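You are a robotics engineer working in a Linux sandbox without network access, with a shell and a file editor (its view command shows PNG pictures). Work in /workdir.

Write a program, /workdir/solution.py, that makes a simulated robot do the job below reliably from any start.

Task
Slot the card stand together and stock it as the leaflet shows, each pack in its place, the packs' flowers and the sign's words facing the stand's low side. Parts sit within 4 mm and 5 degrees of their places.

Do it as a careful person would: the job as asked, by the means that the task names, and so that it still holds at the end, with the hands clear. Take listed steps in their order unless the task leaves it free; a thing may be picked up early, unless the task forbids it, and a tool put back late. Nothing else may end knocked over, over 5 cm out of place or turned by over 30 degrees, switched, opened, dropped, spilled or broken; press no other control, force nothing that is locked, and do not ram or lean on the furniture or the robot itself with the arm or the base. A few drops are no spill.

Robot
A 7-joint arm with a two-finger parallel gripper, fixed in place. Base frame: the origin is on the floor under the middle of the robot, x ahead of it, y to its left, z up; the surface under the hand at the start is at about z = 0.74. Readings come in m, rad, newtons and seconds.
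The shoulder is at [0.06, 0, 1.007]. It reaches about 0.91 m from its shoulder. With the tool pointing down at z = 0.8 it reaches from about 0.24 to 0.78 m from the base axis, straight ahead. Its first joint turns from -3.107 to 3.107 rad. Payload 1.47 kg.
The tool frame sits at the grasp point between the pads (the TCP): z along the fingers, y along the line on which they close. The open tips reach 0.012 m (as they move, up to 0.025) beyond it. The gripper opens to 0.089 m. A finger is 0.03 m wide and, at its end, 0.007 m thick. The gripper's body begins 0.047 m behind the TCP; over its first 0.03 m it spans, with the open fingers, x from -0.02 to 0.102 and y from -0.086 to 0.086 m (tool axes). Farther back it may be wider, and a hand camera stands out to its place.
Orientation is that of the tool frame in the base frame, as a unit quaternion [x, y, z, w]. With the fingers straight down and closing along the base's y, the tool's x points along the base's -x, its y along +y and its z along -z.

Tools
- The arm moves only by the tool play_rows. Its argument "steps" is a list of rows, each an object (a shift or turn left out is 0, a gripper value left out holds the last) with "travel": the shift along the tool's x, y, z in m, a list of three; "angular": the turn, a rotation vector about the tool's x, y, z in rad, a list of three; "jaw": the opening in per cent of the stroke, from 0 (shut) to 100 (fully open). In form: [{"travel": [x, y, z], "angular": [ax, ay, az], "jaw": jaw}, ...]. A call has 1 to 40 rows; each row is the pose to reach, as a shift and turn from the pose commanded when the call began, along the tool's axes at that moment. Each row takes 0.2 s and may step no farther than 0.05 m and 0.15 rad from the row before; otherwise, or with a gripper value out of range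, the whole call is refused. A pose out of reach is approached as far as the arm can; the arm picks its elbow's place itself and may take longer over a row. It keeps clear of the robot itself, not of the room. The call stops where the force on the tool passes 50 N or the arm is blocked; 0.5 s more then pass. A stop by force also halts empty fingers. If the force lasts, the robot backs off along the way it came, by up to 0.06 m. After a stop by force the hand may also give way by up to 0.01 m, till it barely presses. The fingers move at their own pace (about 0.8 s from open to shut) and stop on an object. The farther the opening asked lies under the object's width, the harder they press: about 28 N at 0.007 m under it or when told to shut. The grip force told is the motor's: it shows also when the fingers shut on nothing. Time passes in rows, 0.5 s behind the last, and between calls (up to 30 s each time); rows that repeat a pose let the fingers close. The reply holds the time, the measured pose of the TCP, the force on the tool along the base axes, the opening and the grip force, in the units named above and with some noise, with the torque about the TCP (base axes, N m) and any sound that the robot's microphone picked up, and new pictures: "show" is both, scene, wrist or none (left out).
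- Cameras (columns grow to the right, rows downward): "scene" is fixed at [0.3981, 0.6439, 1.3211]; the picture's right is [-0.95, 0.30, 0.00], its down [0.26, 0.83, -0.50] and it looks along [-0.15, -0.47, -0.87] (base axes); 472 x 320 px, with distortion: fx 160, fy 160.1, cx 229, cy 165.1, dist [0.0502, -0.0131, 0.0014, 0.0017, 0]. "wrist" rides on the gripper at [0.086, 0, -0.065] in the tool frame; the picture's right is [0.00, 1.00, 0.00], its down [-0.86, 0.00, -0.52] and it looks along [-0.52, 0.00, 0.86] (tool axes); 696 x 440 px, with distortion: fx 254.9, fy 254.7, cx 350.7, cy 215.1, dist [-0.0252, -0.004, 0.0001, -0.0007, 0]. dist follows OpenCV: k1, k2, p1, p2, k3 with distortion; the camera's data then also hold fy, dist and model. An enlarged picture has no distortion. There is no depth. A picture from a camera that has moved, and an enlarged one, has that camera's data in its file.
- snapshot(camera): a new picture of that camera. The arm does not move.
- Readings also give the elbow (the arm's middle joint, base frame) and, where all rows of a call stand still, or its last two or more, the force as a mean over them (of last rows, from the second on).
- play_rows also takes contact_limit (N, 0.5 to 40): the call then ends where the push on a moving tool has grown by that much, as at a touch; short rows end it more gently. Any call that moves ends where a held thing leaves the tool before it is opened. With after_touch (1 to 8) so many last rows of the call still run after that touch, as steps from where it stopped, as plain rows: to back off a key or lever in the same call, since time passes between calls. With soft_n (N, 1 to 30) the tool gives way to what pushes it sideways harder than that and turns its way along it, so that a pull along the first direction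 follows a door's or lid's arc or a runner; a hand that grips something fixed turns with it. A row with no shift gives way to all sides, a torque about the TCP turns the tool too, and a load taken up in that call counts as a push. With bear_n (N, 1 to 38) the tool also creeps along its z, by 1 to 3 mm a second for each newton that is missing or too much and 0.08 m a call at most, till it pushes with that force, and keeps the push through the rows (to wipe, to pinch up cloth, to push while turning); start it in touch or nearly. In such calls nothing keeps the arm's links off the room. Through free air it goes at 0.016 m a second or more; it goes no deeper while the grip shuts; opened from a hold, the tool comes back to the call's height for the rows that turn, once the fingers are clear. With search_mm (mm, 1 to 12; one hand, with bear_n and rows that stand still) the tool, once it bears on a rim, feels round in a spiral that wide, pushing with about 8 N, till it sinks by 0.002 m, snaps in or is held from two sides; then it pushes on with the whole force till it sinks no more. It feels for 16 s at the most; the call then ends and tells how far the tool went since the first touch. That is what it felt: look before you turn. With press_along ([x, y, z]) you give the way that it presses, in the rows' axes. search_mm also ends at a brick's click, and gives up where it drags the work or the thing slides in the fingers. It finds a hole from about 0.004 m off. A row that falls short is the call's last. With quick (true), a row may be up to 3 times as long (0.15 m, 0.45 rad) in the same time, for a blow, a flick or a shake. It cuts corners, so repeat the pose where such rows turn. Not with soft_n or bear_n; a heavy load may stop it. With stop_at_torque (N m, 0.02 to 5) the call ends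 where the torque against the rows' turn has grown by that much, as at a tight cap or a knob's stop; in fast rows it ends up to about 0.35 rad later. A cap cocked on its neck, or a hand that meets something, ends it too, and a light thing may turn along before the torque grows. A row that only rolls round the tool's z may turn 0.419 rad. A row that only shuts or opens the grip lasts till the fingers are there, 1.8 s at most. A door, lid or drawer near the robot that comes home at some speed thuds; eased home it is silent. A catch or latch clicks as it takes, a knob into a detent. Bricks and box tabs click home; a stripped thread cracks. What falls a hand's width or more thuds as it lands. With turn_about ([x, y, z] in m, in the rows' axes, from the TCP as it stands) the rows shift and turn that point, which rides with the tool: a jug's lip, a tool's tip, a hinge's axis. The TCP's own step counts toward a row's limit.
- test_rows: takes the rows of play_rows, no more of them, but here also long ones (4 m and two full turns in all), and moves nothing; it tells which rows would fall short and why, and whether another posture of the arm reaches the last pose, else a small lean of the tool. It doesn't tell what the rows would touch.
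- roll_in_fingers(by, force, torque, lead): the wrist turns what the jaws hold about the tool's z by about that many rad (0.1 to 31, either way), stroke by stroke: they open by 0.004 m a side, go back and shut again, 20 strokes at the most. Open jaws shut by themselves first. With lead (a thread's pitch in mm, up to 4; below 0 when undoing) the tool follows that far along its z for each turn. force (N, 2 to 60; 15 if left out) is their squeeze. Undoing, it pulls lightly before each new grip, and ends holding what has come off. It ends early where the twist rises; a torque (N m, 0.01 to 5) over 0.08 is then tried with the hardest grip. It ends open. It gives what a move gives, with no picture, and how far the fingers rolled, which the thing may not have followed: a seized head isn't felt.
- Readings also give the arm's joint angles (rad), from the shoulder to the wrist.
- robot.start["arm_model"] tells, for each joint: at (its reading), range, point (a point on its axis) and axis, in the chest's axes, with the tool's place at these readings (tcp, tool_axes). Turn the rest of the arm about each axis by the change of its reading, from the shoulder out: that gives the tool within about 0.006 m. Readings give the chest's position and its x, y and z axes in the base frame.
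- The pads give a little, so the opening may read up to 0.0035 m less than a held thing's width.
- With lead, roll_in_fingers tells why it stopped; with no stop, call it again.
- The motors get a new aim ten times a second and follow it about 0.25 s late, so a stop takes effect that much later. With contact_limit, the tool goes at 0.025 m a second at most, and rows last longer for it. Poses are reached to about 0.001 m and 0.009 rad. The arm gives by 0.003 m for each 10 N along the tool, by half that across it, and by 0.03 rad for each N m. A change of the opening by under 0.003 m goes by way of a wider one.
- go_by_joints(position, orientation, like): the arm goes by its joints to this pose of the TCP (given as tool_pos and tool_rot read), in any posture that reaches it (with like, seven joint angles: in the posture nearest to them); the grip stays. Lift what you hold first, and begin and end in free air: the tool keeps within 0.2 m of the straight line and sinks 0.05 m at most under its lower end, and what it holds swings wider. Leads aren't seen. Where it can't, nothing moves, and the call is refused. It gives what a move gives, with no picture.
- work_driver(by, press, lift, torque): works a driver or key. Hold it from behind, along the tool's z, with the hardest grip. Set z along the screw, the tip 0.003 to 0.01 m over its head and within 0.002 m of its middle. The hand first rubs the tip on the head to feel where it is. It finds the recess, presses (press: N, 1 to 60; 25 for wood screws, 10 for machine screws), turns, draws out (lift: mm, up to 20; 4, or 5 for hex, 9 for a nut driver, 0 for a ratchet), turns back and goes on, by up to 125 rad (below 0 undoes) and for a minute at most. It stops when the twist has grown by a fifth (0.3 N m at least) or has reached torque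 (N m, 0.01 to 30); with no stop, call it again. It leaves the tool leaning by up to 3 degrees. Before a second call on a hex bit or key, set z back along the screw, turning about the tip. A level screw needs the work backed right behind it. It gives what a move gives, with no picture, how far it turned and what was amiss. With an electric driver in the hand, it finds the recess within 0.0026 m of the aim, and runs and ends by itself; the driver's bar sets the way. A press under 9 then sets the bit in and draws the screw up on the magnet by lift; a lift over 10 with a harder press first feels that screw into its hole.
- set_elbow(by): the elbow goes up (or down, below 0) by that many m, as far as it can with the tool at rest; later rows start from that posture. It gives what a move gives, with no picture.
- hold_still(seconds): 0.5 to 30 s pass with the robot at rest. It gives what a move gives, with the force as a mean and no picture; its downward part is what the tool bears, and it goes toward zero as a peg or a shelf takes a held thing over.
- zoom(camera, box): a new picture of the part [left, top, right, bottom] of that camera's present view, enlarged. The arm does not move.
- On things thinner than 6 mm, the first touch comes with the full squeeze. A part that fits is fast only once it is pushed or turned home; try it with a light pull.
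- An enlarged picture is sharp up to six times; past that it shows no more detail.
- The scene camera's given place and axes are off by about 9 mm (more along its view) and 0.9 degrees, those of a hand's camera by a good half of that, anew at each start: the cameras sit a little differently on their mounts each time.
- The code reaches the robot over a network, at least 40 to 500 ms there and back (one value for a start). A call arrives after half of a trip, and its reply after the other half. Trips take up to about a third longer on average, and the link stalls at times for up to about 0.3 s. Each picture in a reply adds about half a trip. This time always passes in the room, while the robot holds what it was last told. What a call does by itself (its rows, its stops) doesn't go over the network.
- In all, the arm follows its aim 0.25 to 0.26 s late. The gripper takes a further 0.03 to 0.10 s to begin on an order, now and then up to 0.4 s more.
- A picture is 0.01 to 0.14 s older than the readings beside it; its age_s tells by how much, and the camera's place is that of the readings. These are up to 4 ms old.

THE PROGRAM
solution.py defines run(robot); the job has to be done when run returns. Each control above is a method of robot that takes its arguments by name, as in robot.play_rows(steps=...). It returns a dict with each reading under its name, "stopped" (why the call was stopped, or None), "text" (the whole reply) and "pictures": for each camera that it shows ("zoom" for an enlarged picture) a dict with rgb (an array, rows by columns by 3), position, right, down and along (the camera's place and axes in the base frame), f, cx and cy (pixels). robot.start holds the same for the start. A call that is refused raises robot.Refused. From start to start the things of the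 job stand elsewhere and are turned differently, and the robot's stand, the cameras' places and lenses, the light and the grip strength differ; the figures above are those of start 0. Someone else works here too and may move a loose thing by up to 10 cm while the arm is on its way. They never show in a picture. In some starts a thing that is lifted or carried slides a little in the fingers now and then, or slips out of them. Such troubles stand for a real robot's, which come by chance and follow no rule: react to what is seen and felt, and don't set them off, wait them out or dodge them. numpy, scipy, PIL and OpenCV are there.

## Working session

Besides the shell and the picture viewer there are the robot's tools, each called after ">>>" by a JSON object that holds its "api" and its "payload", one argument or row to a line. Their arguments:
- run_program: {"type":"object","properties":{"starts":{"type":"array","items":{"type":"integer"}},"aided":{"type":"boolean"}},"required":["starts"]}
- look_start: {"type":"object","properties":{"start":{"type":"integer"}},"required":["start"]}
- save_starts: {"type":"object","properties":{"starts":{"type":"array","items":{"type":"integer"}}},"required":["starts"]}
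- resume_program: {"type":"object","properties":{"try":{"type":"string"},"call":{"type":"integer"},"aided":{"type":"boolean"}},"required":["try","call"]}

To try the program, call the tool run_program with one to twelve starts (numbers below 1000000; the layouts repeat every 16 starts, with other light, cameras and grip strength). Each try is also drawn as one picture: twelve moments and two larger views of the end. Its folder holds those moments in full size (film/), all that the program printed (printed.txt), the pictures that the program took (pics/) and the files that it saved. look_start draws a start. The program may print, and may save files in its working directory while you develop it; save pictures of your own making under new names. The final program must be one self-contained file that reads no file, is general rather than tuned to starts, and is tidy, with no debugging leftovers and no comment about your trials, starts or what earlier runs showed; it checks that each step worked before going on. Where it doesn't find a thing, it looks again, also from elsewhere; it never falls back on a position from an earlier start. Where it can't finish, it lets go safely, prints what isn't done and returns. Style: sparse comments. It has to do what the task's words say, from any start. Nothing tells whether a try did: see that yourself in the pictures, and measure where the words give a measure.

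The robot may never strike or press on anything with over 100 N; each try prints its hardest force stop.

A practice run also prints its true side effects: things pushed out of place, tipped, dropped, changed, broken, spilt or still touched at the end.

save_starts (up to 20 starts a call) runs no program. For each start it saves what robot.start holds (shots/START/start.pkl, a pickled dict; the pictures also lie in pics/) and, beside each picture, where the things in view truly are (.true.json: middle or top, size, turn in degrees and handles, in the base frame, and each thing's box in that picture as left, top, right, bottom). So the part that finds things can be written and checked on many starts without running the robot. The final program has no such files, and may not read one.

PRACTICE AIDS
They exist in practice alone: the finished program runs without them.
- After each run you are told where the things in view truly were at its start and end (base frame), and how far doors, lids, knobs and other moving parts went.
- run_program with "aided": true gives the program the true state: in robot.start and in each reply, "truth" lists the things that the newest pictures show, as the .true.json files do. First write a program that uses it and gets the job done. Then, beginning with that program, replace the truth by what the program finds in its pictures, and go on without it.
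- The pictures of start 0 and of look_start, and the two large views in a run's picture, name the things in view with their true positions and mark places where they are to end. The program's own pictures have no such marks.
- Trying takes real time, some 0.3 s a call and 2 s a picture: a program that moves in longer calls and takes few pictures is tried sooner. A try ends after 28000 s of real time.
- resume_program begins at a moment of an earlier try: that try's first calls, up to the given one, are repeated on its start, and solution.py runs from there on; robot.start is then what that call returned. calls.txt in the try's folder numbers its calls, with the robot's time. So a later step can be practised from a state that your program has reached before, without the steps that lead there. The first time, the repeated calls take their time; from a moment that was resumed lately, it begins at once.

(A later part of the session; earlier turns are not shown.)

View /workdir/pics/all_wrist0.png

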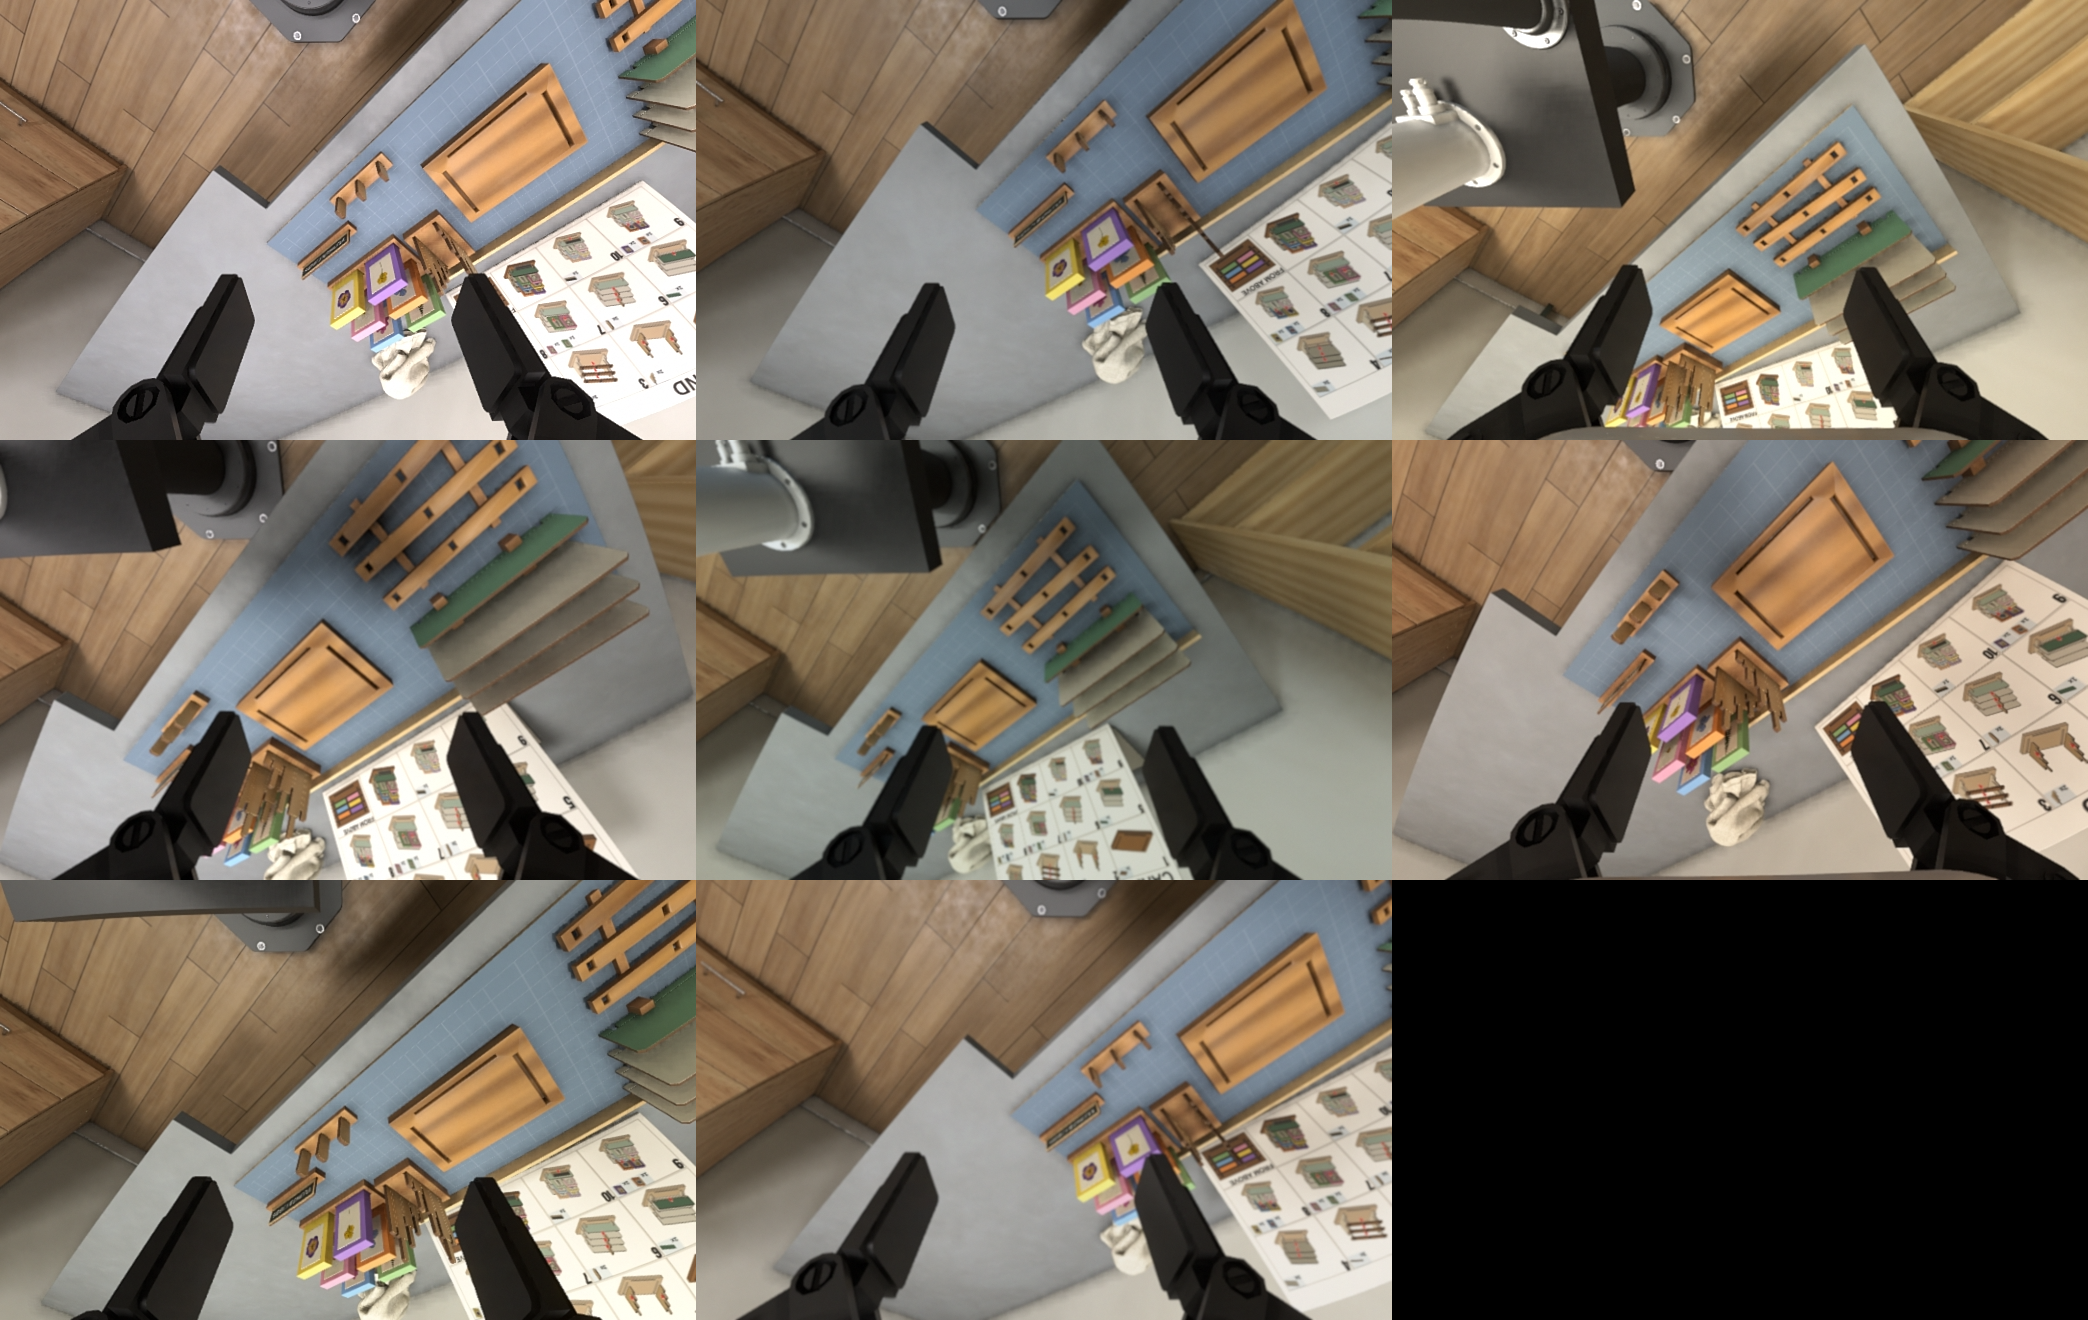

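View /workdir/pics/all_wrist1.png

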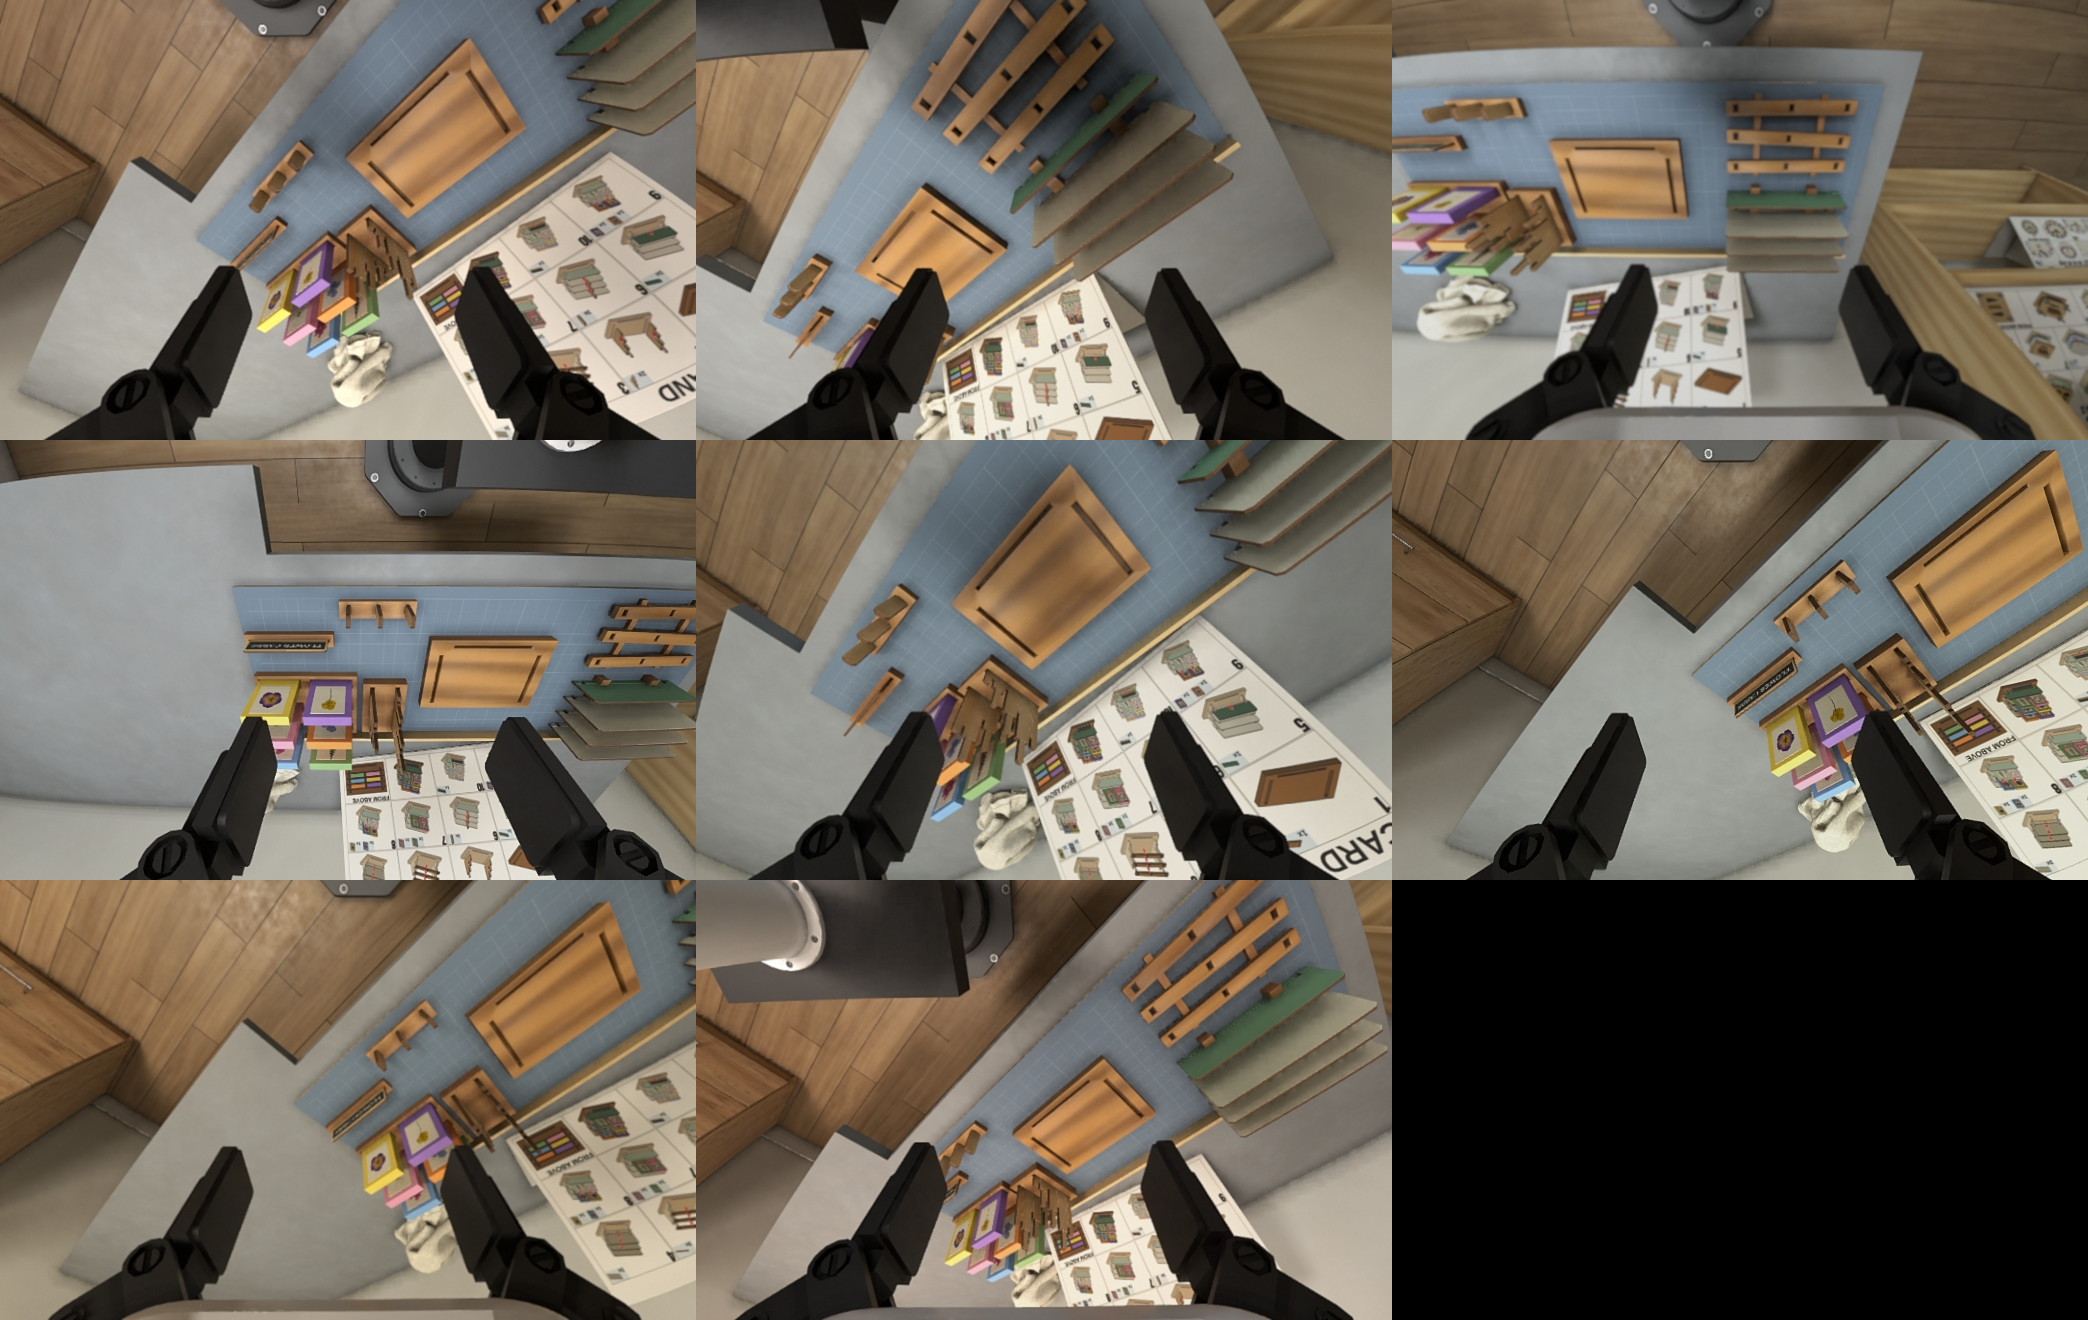

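```bash
mkdir -p /workdir/dev; cd /workdir; cat > dev/lib0.py <<'EOF'
import numpy as np, pickle, cv2
from scipy.spatial.transform import Rotation as Rot
from PIL import Image

def down(yaw, pitch=0.0):
    # yaw: heading of -x tool
    R0 = np.array([[-1,0,0],[0,1,0],[0,0,-1.]])
    return Rot.from_euler('z',yaw).as_matrix() @ R0 @ Rot.from_euler('y',pitch).as_matrix()

class Arm:
    def __init__(s, robot):
        s.r=robot; s.last=robot.start
        s.p=np.array(robot.start['tool_pos']); s.R=Rot.from_quat(robot.start['tool_rot']).as_matrix()
    def move(s,p,R=None,jaw=None,step=0.04,**kw):
        p=np.array(p,float); R=s.R if R is None else R
        d=s.R.T@(p-s.p); rv=Rot.from_matrix(s.R.T@R).as_rotvec()
        n=int(max(1,np.ceil(np.linalg.norm(d)/step),np.ceil(np.linalg.norm(rv)/0.14)))
        rows=[]
        for i in range(1,n+1):
            row={'travel':list(d*i/n),'angular':list(rv*i/n)}
            if jaw is not None: row['jaw']=jaw
            rows.append(row)
        s.last=s.r.play_rows(steps=rows,**kw)
        s.p,s.R=p,R
        if s.last['stopped']:
            s.p=np.array(s.last['tool_pos']); s.R=Rot.from_quat(s.last['tool_rot']).as_matrix()
        print(np.round(p,4), s.last['text'].replace('\n',' | '))
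        return s.last
EOF
cat dev/lib0.py > solution.py; cat >> solution.py <<'EOF'

def run(robot):
    a=Arm(robot)
    print([k for k in robot.start]); print(robot.start.get('truth'))
    yaw=np.pi/4
    U=np.array([np.cos(yaw),np.sin(yaw),0]); V=np.array([-np.sin(yaw),np.cos(yaw),0]); Z=np.array([0,0,1.])
    out={}
    r=a.move(0.72*U+0.02*V+1.08*Z,down(yaw,-0.3),show='both')
    print(r.get('truth'))
    r=robot.zoom(camera='wrist',box=[174,50,522,270]); print(r['text'], {k:(v if k!='rgb' else v.shape) for k,v in r['pictures']['zoom'].items()})
    r=robot.zoom(camera='scene',box=[0,170,200,320]); print(r['text'], {k:(v if k!='rgb' else v.shape) for k,v in r['pictures']['zoom'].items()})
    r=a.move(0.72*U+0.02*V+1.08*Z,down(yaw,-0.7),show='wrist')
    r=a.move(0.52*U+0.0*V+0.90*Z,down(yaw,0),show='wrist')
    print(r.get('truth'))
    r=a.move(0.52*U+0.25*V+0.93*Z,down(yaw,0),show='wrist')
    r=a.move(0.52*U-0.28*V+0.95*Z,down(yaw,0),show='wrist')
    print(r.get('truth'))
EOF
```

```text
(no output)
```

>>> {"api": "run_program", "payload": {
  "starts": [0],
  "aided": true
}}

```text
start 0: the program ran to its end; ended at 13 s after 7 calls; force stops 0; side effects: none; picture: runs/003_start0/film.png
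truly, at the start (base frame, m): stepped side middle [0.571, 0.313, 0.819], turned 45.0 degrees; stepped side middle [0.603, 0.281, 0.819], turned -135.0 degrees; low panel middle [0.226, 0.58, 0.782], turned -45.0 degrees; tall panel middle [0.252, 0.606, 0.797], turned -45.0 degrees; tall panel middle [0.279, 0.632, 0.797], turned -45.0 degrees; tall panel middle [0.305, 0.658, 0.797], turned -45.0 degrees; stand shelf middle [0.189, 0.542, 0.761], turned -44.0 degrees; divider middle [0.429, 0.174, 0.782], turned 45.0 degrees; stand shelf middle [0.156, 0.51, 0.761], turned -47.0 degrees; divider middle [0.46, 0.142, 0.782], turned 45.0 degrees; stand shelf middle [0.124, 0.477, 0.761], turned -44.0 degrees; divider middle [0.492, 0.11, 0.782], turned 45.0 degrees; pink card pack middle [0.721, 0.159, 0.804], turned -45.0 degrees; green card pack middle [0.692, 0.265, 0.804], turned -45.0 degrees; yellow card pack middle [0.682, 0.12, 0.804], turned -45.0 degrees; blue card pack middle [0.759, 0.198, 0.804], turned -45.0 degrees
truly, at the end (base frame, m): stepped side middle [0.571, 0.313, 0.819], turned 45.0 degrees; stepped side middle [0.603, 0.281, 0.819], turned -135.0 degrees; low panel middle [0.226, 0.58, 0.782], turned -45.0 degrees; tall panel middle [0.252, 0.606, 0.797], turned -45.0 degrees; tall panel middle [0.279, 0.632, 0.797], turned -45.0 degrees; tall panel middle [0.305, 0.658, 0.797], turned -45.0 degrees; stand shelf middle [0.189, 0.542, 0.761], turned -44.0 degrees; divider middle [0.429, 0.174, 0.782], turned 45.0 degrees; stand shelf middle [0.156, 0.51, 0.761], turned -47.0 degrees; divider middle [0.46, 0.142, 0.782], turned 45.0 degrees; stand shelf middle [0.124, 0.477, 0.761], turned -44.0 degrees; divider middle [0.492, 0.11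, 0.782], turned 45.0 degrees; pink card pack middle [0.721, 0.159, 0.804], turned -45.0 degrees; green card pack middle [0.692, 0.265, 0.804], turned -45.0 degrees; yellow card pack middle [0.682, 0.12, 0.804], turned -45.0 degrees; blue card pack middle [0.759, 0.198, 0.804], turned -45.0 degrees
ow: [0.2516, -0.1148, 1.2072] | joints allow a turn about the tool's z of: [6.283, 0.0] | chest position: [-0.0001, 0.0001, 1.007] | chest axes: [[1.0, -0.0001, 0.0], [0.0001, 1.0, -0.0001], [0.0, 0.0001, 1.0]]
[{'name': 'stepped side', 'centre': [0.571, 0.313, 0.819], 'size': [0.104, 0.006, 0.135], 'yaw': 45.0, 'tilt': 0, 'foot_top_z': [0.752, 0.887]}, {'name': 'stepped side', 'centre': [0.603, 0.281, 0.819], 'size': [0.104, 0.006, 0.135], 'yaw': -135.0, 'tilt': 0, 'foot_top_z': [0.752, 0.887]}, {'name': 'low panel', 'centre': [0.226, 0.58, 0.782], 'size': [0.2, 0.004, 0.061], 'yaw': -45.0, 'tilt': 0, 'foot_top_z': [0.752, 0.813]}, {'name': 'tall panel', 'centre': [0.252, 0.606, 0.797], 'size': [0.2, 0.004, 0.091], 'yaw': -45.0, 'tilt': 0, 'foot_top_z': [0.752, 0.843]}, {'name': 'tall panel', 'centre': [0.279, 0.632, 0.797], 'size': [0.2, 0.004, 0.091], 'yaw': -45.0, 'tilt': 0, 'foot_top_z': [0.752, 0.843]}, {'name': 'tall panel', 'centre': [0.305, 0.658, 0.797], 'size': [0.2, 0.004, 0.091], 'yaw': -45.0, 'tilt': 0, 'foot_top_z': [0.752, 0.843]}, {'name': 'stand shelf', 'centre': [0.189, 0.542, 0.761], 'size': [0.196, 0.021, 0.009], 'yaw': -44.0, 'tilt': 0, 'foot_top_z': [0.757, 0.766]}, {'name': 'divider', 'centre': [0.429, 0.174, 0.782], 'size': [0.019, 0.006, 0.058], 'yaw': 45.0, 'tilt': 0, 'foot_top_z': [0.753, 0.811]}, {'name': 'stand shelf', 'centre': [0.156, 0.51, 0.761], 'size': [0.196, 0.021, 0.009], 'yaw': -47.0, 'tilt': 0, 'foot_top_z': [0.757, 0.766]}, {'name': 'divider',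 'centre': [0.46, 0.142, 0.782], 'size': [0.019, 0.006, 0.058], 'yaw': 45.0, 'tilt': 0, 'foot_top_z': [0.753, 0.811]}, {'name': 'stand shelf', 'centre': [0.124, 0.477, 0.761], 'size': [0.196, 0.021, 0.009], 'yaw': -44.0, 'tilt': 0, 'foot_top_z': [0.757, 0.766]}, {'name': 'divider', 'centre': [0.492, 0.11, 0.782], 'size': [0.019, 0.006, 0.058], 'yaw': 45.0, 'tilt': 0, 'foot_top_z': [0.753, 0.811]}, {'name': 'pink card pack', 'centre': [0.721, 0.159, 0.804], 'size': [0.074, 0.018, 0.105], 'yaw': -45.0, 'tilt': 0, 'foot_top_z': [0.752, 0.857]}, {'name': 'green card pack', 'centre': [0.692, 0.265, 0.804], 'size': [0.074, 0.018, 0.105], 'yaw': -45.0, 'tilt': 0, 'foot_top_z': [0.752, 0.857]}, {'name': 'yellow card pack', 'centre': [0.682, 0.12, 0.804], 'size': [0.074, 0.018, 0.105], 'yaw': -45.0, 'tilt': 0, 'foot_top_z': [0.752, 0.857]}, {'name': 'blue card pack', 'centre': [0.759, 0.198, 0.804], 'size': [0.074, 0.018, 0.105], 'yaw': -45.0, 'tilt': 0, 'foot_top_z': [0.752, 0.857]}]
```

```bash
cd /workdir; ls runs/003_start0 runs/003_start0/pics runs/003_start0/film; grep -v "^\[{" runs/003_start0/printed.txt | cut -c1-900; cat runs/003_start0/calls.txt
```

```text
runs/003_start0:
calls.txt
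film
film.png
pics
printed.txt
solution.py

runs/003_start0/film:
00_0s.png
01_0s.png
02_3s.png
03_3s.png
04_3s.png
05_3s.png
06_8s.png
07_8s.png
08_8s.png
09_8s.png
10_13s.png
11_13s.png

runs/003_start0/pics:
000_scene.json
000_scene.png
000_wrist.json
000_wrist.png
001_scene.json
001_scene.png
001_wrist.json
001_wrist.png
002_zoom.json
002_zoom.png
003_zoom.json
003_zoom.png
004_wrist.json
004_wrist.png
005_wrist.json
005_wrist.png
006_wrist.json
006_wrist.png
008_wrist.json
008_wrist.png
['stopped', 'text', 'clock', 'tool_pos', 'tool_rot', 'force', 'wrist_torque', 'finger_gap', 'grip_force', 'joint angles', 'elbow', 'chest position', 'chest axes', 'truth', 'pictures', 'arm_model']
[0.495  0.5233 1.08  ] clock: 2.8 | tool_pos: [0.4948, 0.5224, 1.0812] | tool_rot: [-0.377, 0.914, 0.058, 0.138] | force: [-0.3, 0.1, 0.4] | wrist_torque: [0.0, -0.02, 0.01] | finger_gap: 0.0889 | grip_force: 0.1 | joint angles: [0.953, 0.508, -0.103, 1.126, 0.026, 1.211, -3.06] | elbow: [0.1699, 0.1478, 1.2386] | joints allow a turn about the tool's z of: [6.283, 0.0] | chest position: [-0.0002, -0.0001, 1.007] | chest axes: [[1.0, -0.0001, 0.0001], [0.0001, 1.0, 0.0001], [-0.0001, -0.0001, 1.0]]
1.95 times; it has an f, cx and cy of its own {'position': array([0.422 , 0.4503, 1.1162]), 'right': array([-0.7055,  0.7086,  0.0025]), 'down': array([0.4734, 0.4686, 0.7459]), 'along': array([ 0.5273,  0.5275, -0.6661]), 'f': 496.0, 'cx': 352.8, 'cy': 331.4, 'age_s': 0.051, 'rgb': (441, 696, 3)}
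2.20 times; it has an f, cx and cy of its own {'position': array([0.3981, 0.6439, 1.3211]), 'right': array([-0.953 ,  0.3031,  0.    ]), 'down': array([ 0.2632,  0.8275, -0.496 ]), 'along': array([-0.1504, -0.4727, -0.8683]), 'f': 352.2, 'cx': 511.1, 'cy': -9.5, 'age_s': 0.023, 'rgb': (319, 472, 3)}
[0.495  0.5233 1.08  ] clock: 4.4 | tool_pos: [0.4949, 0.5229, 1.0805] | tool_rot: [-0.36, 0.868, 0.13, 0.317] | force: [-0.7, 0.9, 0.0] | wrist_torque: [0.02, 0.01, -0.02] | finger_gap: 0.0889 | grip_force: 0.1 | joint angles: [1.005, 0.232, -0.127, 1.731, -0.086, 0.487, -2.976] | elbow: [0.1288, 0.0956, 1.2803] | joints allow a turn about the tool's z of: [6.283, -0.175] | chest position: [-0.0001, -0.0, 1.007] | chest axes: [[1.0, 0.0, 0.0], [0.0, 1.0, 0.0], [0.0, 0.0, 1.0]]
[0.3677 0.3677 0.9   ] clock: 6.4 | tool_pos: [0.3674, 0.3681, 0.9013] | tool_rot: [-0.384, 0.923, 0.002, 0.001] | force: [0.2, -0.8, -0.2] | wrist_torque: [-0.01, 0.03, 0.04] | finger_gap: 0.0889 | grip_force: 0.1 | joint angles: [0.944, 0.105, -0.072, 2.115, 0.01, 0.918, -3.061] | elbow: [0.1123, 0.0669, 1.2936] | joints allow a turn about the tool's z of: [6.109, 0.0] | chest position: [0.0, -0.0, 1.007] | chest axes: [[1.0, 0.0, -0.0001], [0.0, 1.0, -0.0001], [0.0001, 0.0001, 1.0]]
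[0.1909 0.5445 0.93  ] clock: 8.4 | tool_pos: [0.1913, 0.5446, 0.9299] | tool_rot: [-0.383, 0.924, -0.001, 0.001] | force: [1.4, -0.2, 0.9] | wrist_torque: [0.01, 0.05, 0.01] | finger_gap: 0.0889 | grip_force: 0.1 | joint angles: [1.204, 0.333, 0.15, 1.723, -0.059, 1.089, -2.553] | elbow: [0.1068, 0.1389, 1.2688] | joints allow a turn about the tool's z of: [6.109, -0.524] | chest position: [-0.0001, -0.0, 1.007] | chest axes: [[1.0, 0.0, -0.0001], [0.0, 1.0, 0.0], [0.0001, 0.0, 1.0]]
[0.5657 0.1697 0.95  ] clock: 12.6 | tool_pos: [0.566, 0.1694, 0.9504] | tool_rot: [-0.383, 0.924, 0.003, 0.002] | force: [0.0, 0.0, -0.1] | wrist_torque: [-0.04, -0.04, 0.02] | finger_gap: 0.0889 | grip_force: 0.0 | joint angles: [-0.792, 0.815, 1.501, 1.754, -0.826, 1.389, -3.063] | elbow: [0.2516, -0.1148, 1.2072] | joints allow a turn about the tool's z of: [6.283, 0.0] | chest position: [-0.0001, 0.0001, 1.007] | chest axes: [[1.0, -0.0001, 0.0], [0.0001, 1.0, -0.0001], [0.0, 0.0001, 1.0]]
1 2.8 s play_rows
2 2.9 s zoom
3 3.0 s zoom
4 4.4 s play_rows
5 6.4 s play_rows
6 8.4 s play_rows
7 12.6 s play_rows
```

View /workdir/runs/003_start0/film.png

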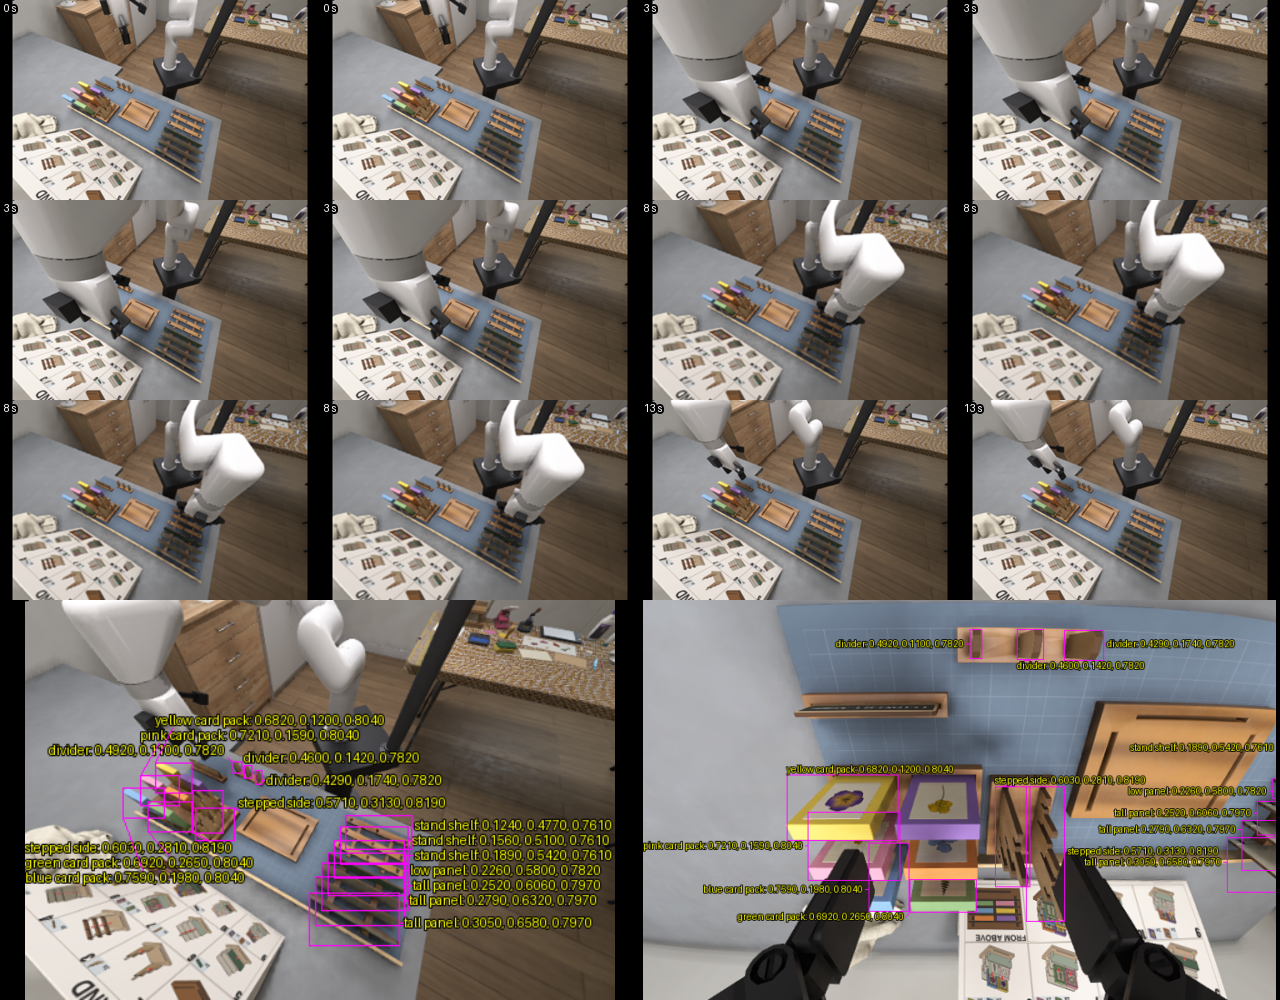

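```bash
cd /workdir; cat > dev/mont.py <<'EOF'
import sys
from PIL import Image
def mont(out,files,cols=2,rot=False,scale=1):
    ims=[Image.open(f).convert('RGB') for f in files]
    if rot: ims=[i.rotate(180) for i in ims]
    if scale!=1: ims=[i.resize((int(i.width*scale),int(i.height*scale)),Image.LANCZOS) for i in ims]
    w=max(i.width for i in ims);h=max(i.height for i in ims)
    rows=(len(ims)+cols-1)//cols
    M=Image.new('RGB',(w*cols,h*rows))
    for k,i in enumerate(ims): M.paste(i,((k%cols)*w,(k//cols)*h))
    M.save(out)
if __name__=='__main__':
    mont(sys.argv[1],sys.argv[5:],int(sys.argv[2]),sys.argv[3]=='1',float(sys.argv[4]))
EOF
P=runs/003_start0/pics; python3 dev/mont.py pics/m.png 2 1 1 $P/001_wrist.png $P/002_zoom.png $P/004_wrist.png $P/005_wrist.png $P/006_wrist.png $P/008_wrist.png
```

```text
(no output)
```

View /workdir/pics/m.png

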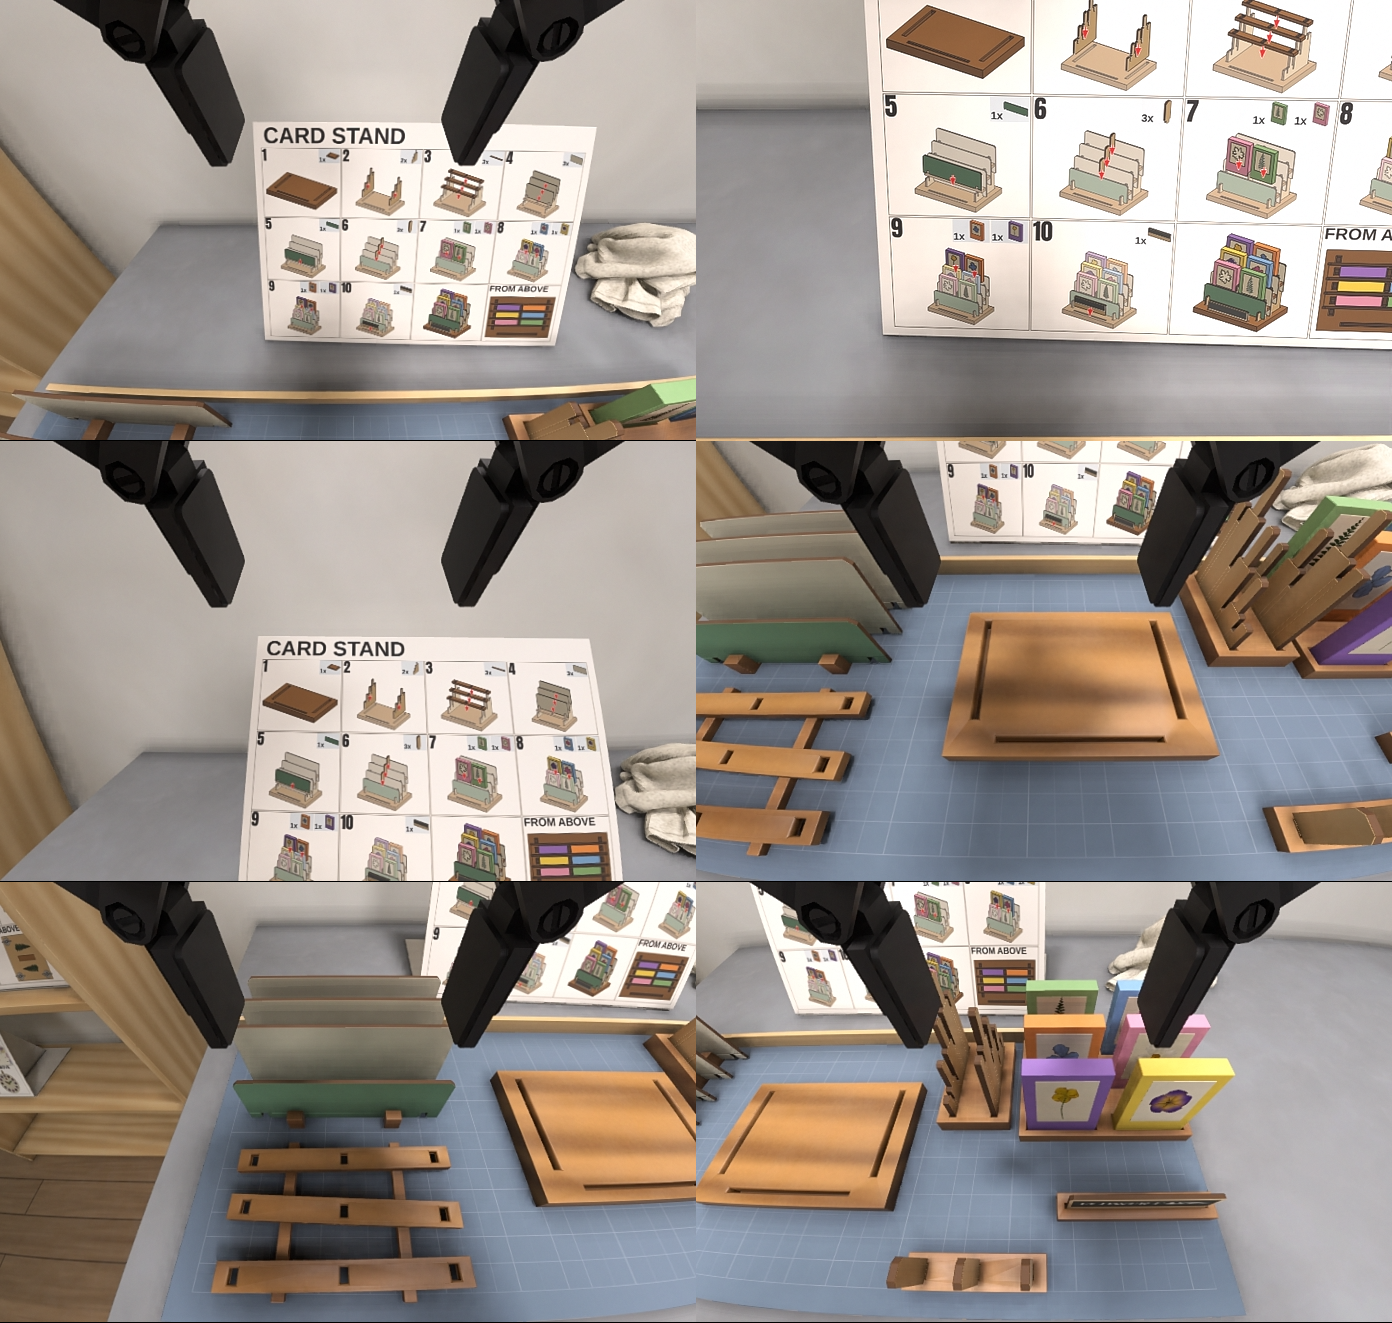

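```bash
cd /workdir; cat dev/lib0.py > solution.py; cat >> solution.py <<'EOF'

def run(robot):
    a=Arm(robot)
    yaw=np.pi/4
    U=np.array([np.cos(yaw),np.sin(yaw),0]); V=np.array([-np.sin(yaw),np.cos(yaw),0]); Z=np.array([0,0,1.])
    r=a.move(0.72*U+0.02*V+1.08*Z,down(yaw,-0.3))
    # cells in rotated picture
    xs=[[262,342,422,505,588],[264,341,419,497,575],[267,341,414,490,563]]; ys=[148,218,283,342]
    for j in range(3):
        for i in range(4):
            x0,x1=xs[j][i]-3,xs[j][i+1]+3; y0,y1=ys[j]-2,ys[j+1]+2
            r=robot.zoom(camera='wrist',box=[696-x1,440-y1,696-x0,440-y0]); print(r['text'])
EOF
```

```text
(no output)
```

>>> {"api": "run_program", "payload": {
  "starts": [0]
}}

```text
start 0: the program ran to its end; ended at 4 s after 13 calls; force stops 0; side effects: none; picture: runs/004_start0/film.png
truly, at the start (base frame, m): stepped side middle [0.571, 0.313, 0.819], turned 45.0 degrees; stepped side middle [0.603, 0.281, 0.819], turned -135.0 degrees; low panel middle [0.226, 0.58, 0.782], turned -45.0 degrees; tall panel middle [0.252, 0.606, 0.797], turned -45.0 degrees; tall panel middle [0.279, 0.632, 0.797], turned -45.0 degrees; tall panel middle [0.305, 0.658, 0.797], turned -45.0 degrees; stand shelf middle [0.189, 0.542, 0.761], turned -44.0 degrees; divider middle [0.429, 0.174, 0.782], turned 45.0 degrees; stand shelf middle [0.156, 0.51, 0.761], turned -47.0 degrees; divider middle [0.46, 0.142, 0.782], turned 45.0 degrees; stand shelf middle [0.124, 0.477, 0.761], turned -44.0 degrees; divider middle [0.492, 0.11, 0.782], turned 45.0 degrees; pink card pack middle [0.721, 0.159, 0.804], turned -45.0 degrees; green card pack middle [0.692, 0.265, 0.804], turned -45.0 degrees; yellow card pack middle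 [0.682, 0.12, 0.804], turned -45.0 degrees; blue card pack middle [0.759, 0.198, 0.804], turned -45.0 degrees
truly, at the end (base frame, m): stepped side middle [0.571, 0.313, 0.819], turned 45.0 degrees; stepped side middle [0.603, 0.281, 0.819], turned -135.0 degrees; low panel middle [0.226, 0.58, 0.782], turned -45.0 degrees; tall panel middle [0.252, 0.606, 0.797], turned -45.0 degrees; tall panel middle [0.279, 0.632, 0.797], turned -45.0 degrees; tall panel middle [0.305, 0.658, 0.797], turned -45.0 degrees; stand shelf middle [0.189, 0.542, 0.761], turned -44.0 degrees; divider middle [0.429, 0.174, 0.782], turned 45.0 degrees; stand shelf middle [0.156, 0.51, 0.761], turned -47.0 degrees; stand shelf middle [0.124, 0.477, 0.761], turned -44.0 degrees; green card pack middle [0.692, 0.265, 0.804], turned -45.0 degrees; blue card pack middle [0.759, 0.198, 0.804], turned -45.0 degrees; orange card pack middle [0.653, 0.226, 0.804], turned -45.0 degrees; card stand leaflet middle [0.673, 0.564, 0.873], turned -47.0 degrees; stand foot middle [0.409, 0.366, 0.758], turned -45.0 degrees; card stand work board middle [0.412, 0.369, 0.755], turned -45.0 degrees
[0.495  0.5233 1.08  ] clock: 3.1 | tool_pos: [0.4948, 0.5226, 1.081] | tool_rot: [-0.379, 0.913, 0.059, 0.137] | force: [-0.3, 0.1, 0.1] | wrist_torque: [0.0, -0.02, 0.01] | finger_gap: 0.0889 | grip_force: 0.1 | joint angles: [0.951, 0.508, -0.101, 1.126, 0.03, 1.211, -3.063] | elbow: [0.1709, 0.1478, 1.2386] | joints allow a turn about the tool's z of: [6.283, 0.0] | chest position: [-0.0001, -0.0, 1.007] | chest axes: [[1.0, 0.0, 0.0], [0.0, 1.0, 0.0], [0.0, 0.0, 1.0]]
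5.92 times; it has an f, cx and cy of its own
5.92 times; it has an f, cx and cy of its own
5.87 times; it has an f, cx and cy of its own
5.76 times; it has an f, cx and cy of its own
6.35 times; it has an f, cx and cy of its own
6.36 times; it has an f, cx and cy of its own
6.31 times; it has an f, cx and cy of its own
6.22 times; it has an f, cx and cy of its own
6.87 times; it has an f, cx and cy of its own
6.89 times; it has an f, cx and cy of its own
6.81 times; it has an f, cx and cy of its own
6.67 times; it has an f, cx and cy of its own
```

```bash
cd /workdir; P=runs/004_start0/pics; ls $P | grep png; python3 dev/mont.py pics/m.png 3 1 1 $P/0{02,03,04,05,06,07}_zoom.png;  python3 dev/mont.py pics/m2.png 3 1 1 $P/0{08,09,10,11,12,13}_zoom.png
```

```text
000_scene.png
000_wrist.png
002_zoom.png
003_zoom.png
004_zoom.png
005_zoom.png
006_zoom.png
007_zoom.png
008_zoom.png
009_zoom.png
010_zoom.png
011_zoom.png
012_zoom.png
013_zoom.png
```

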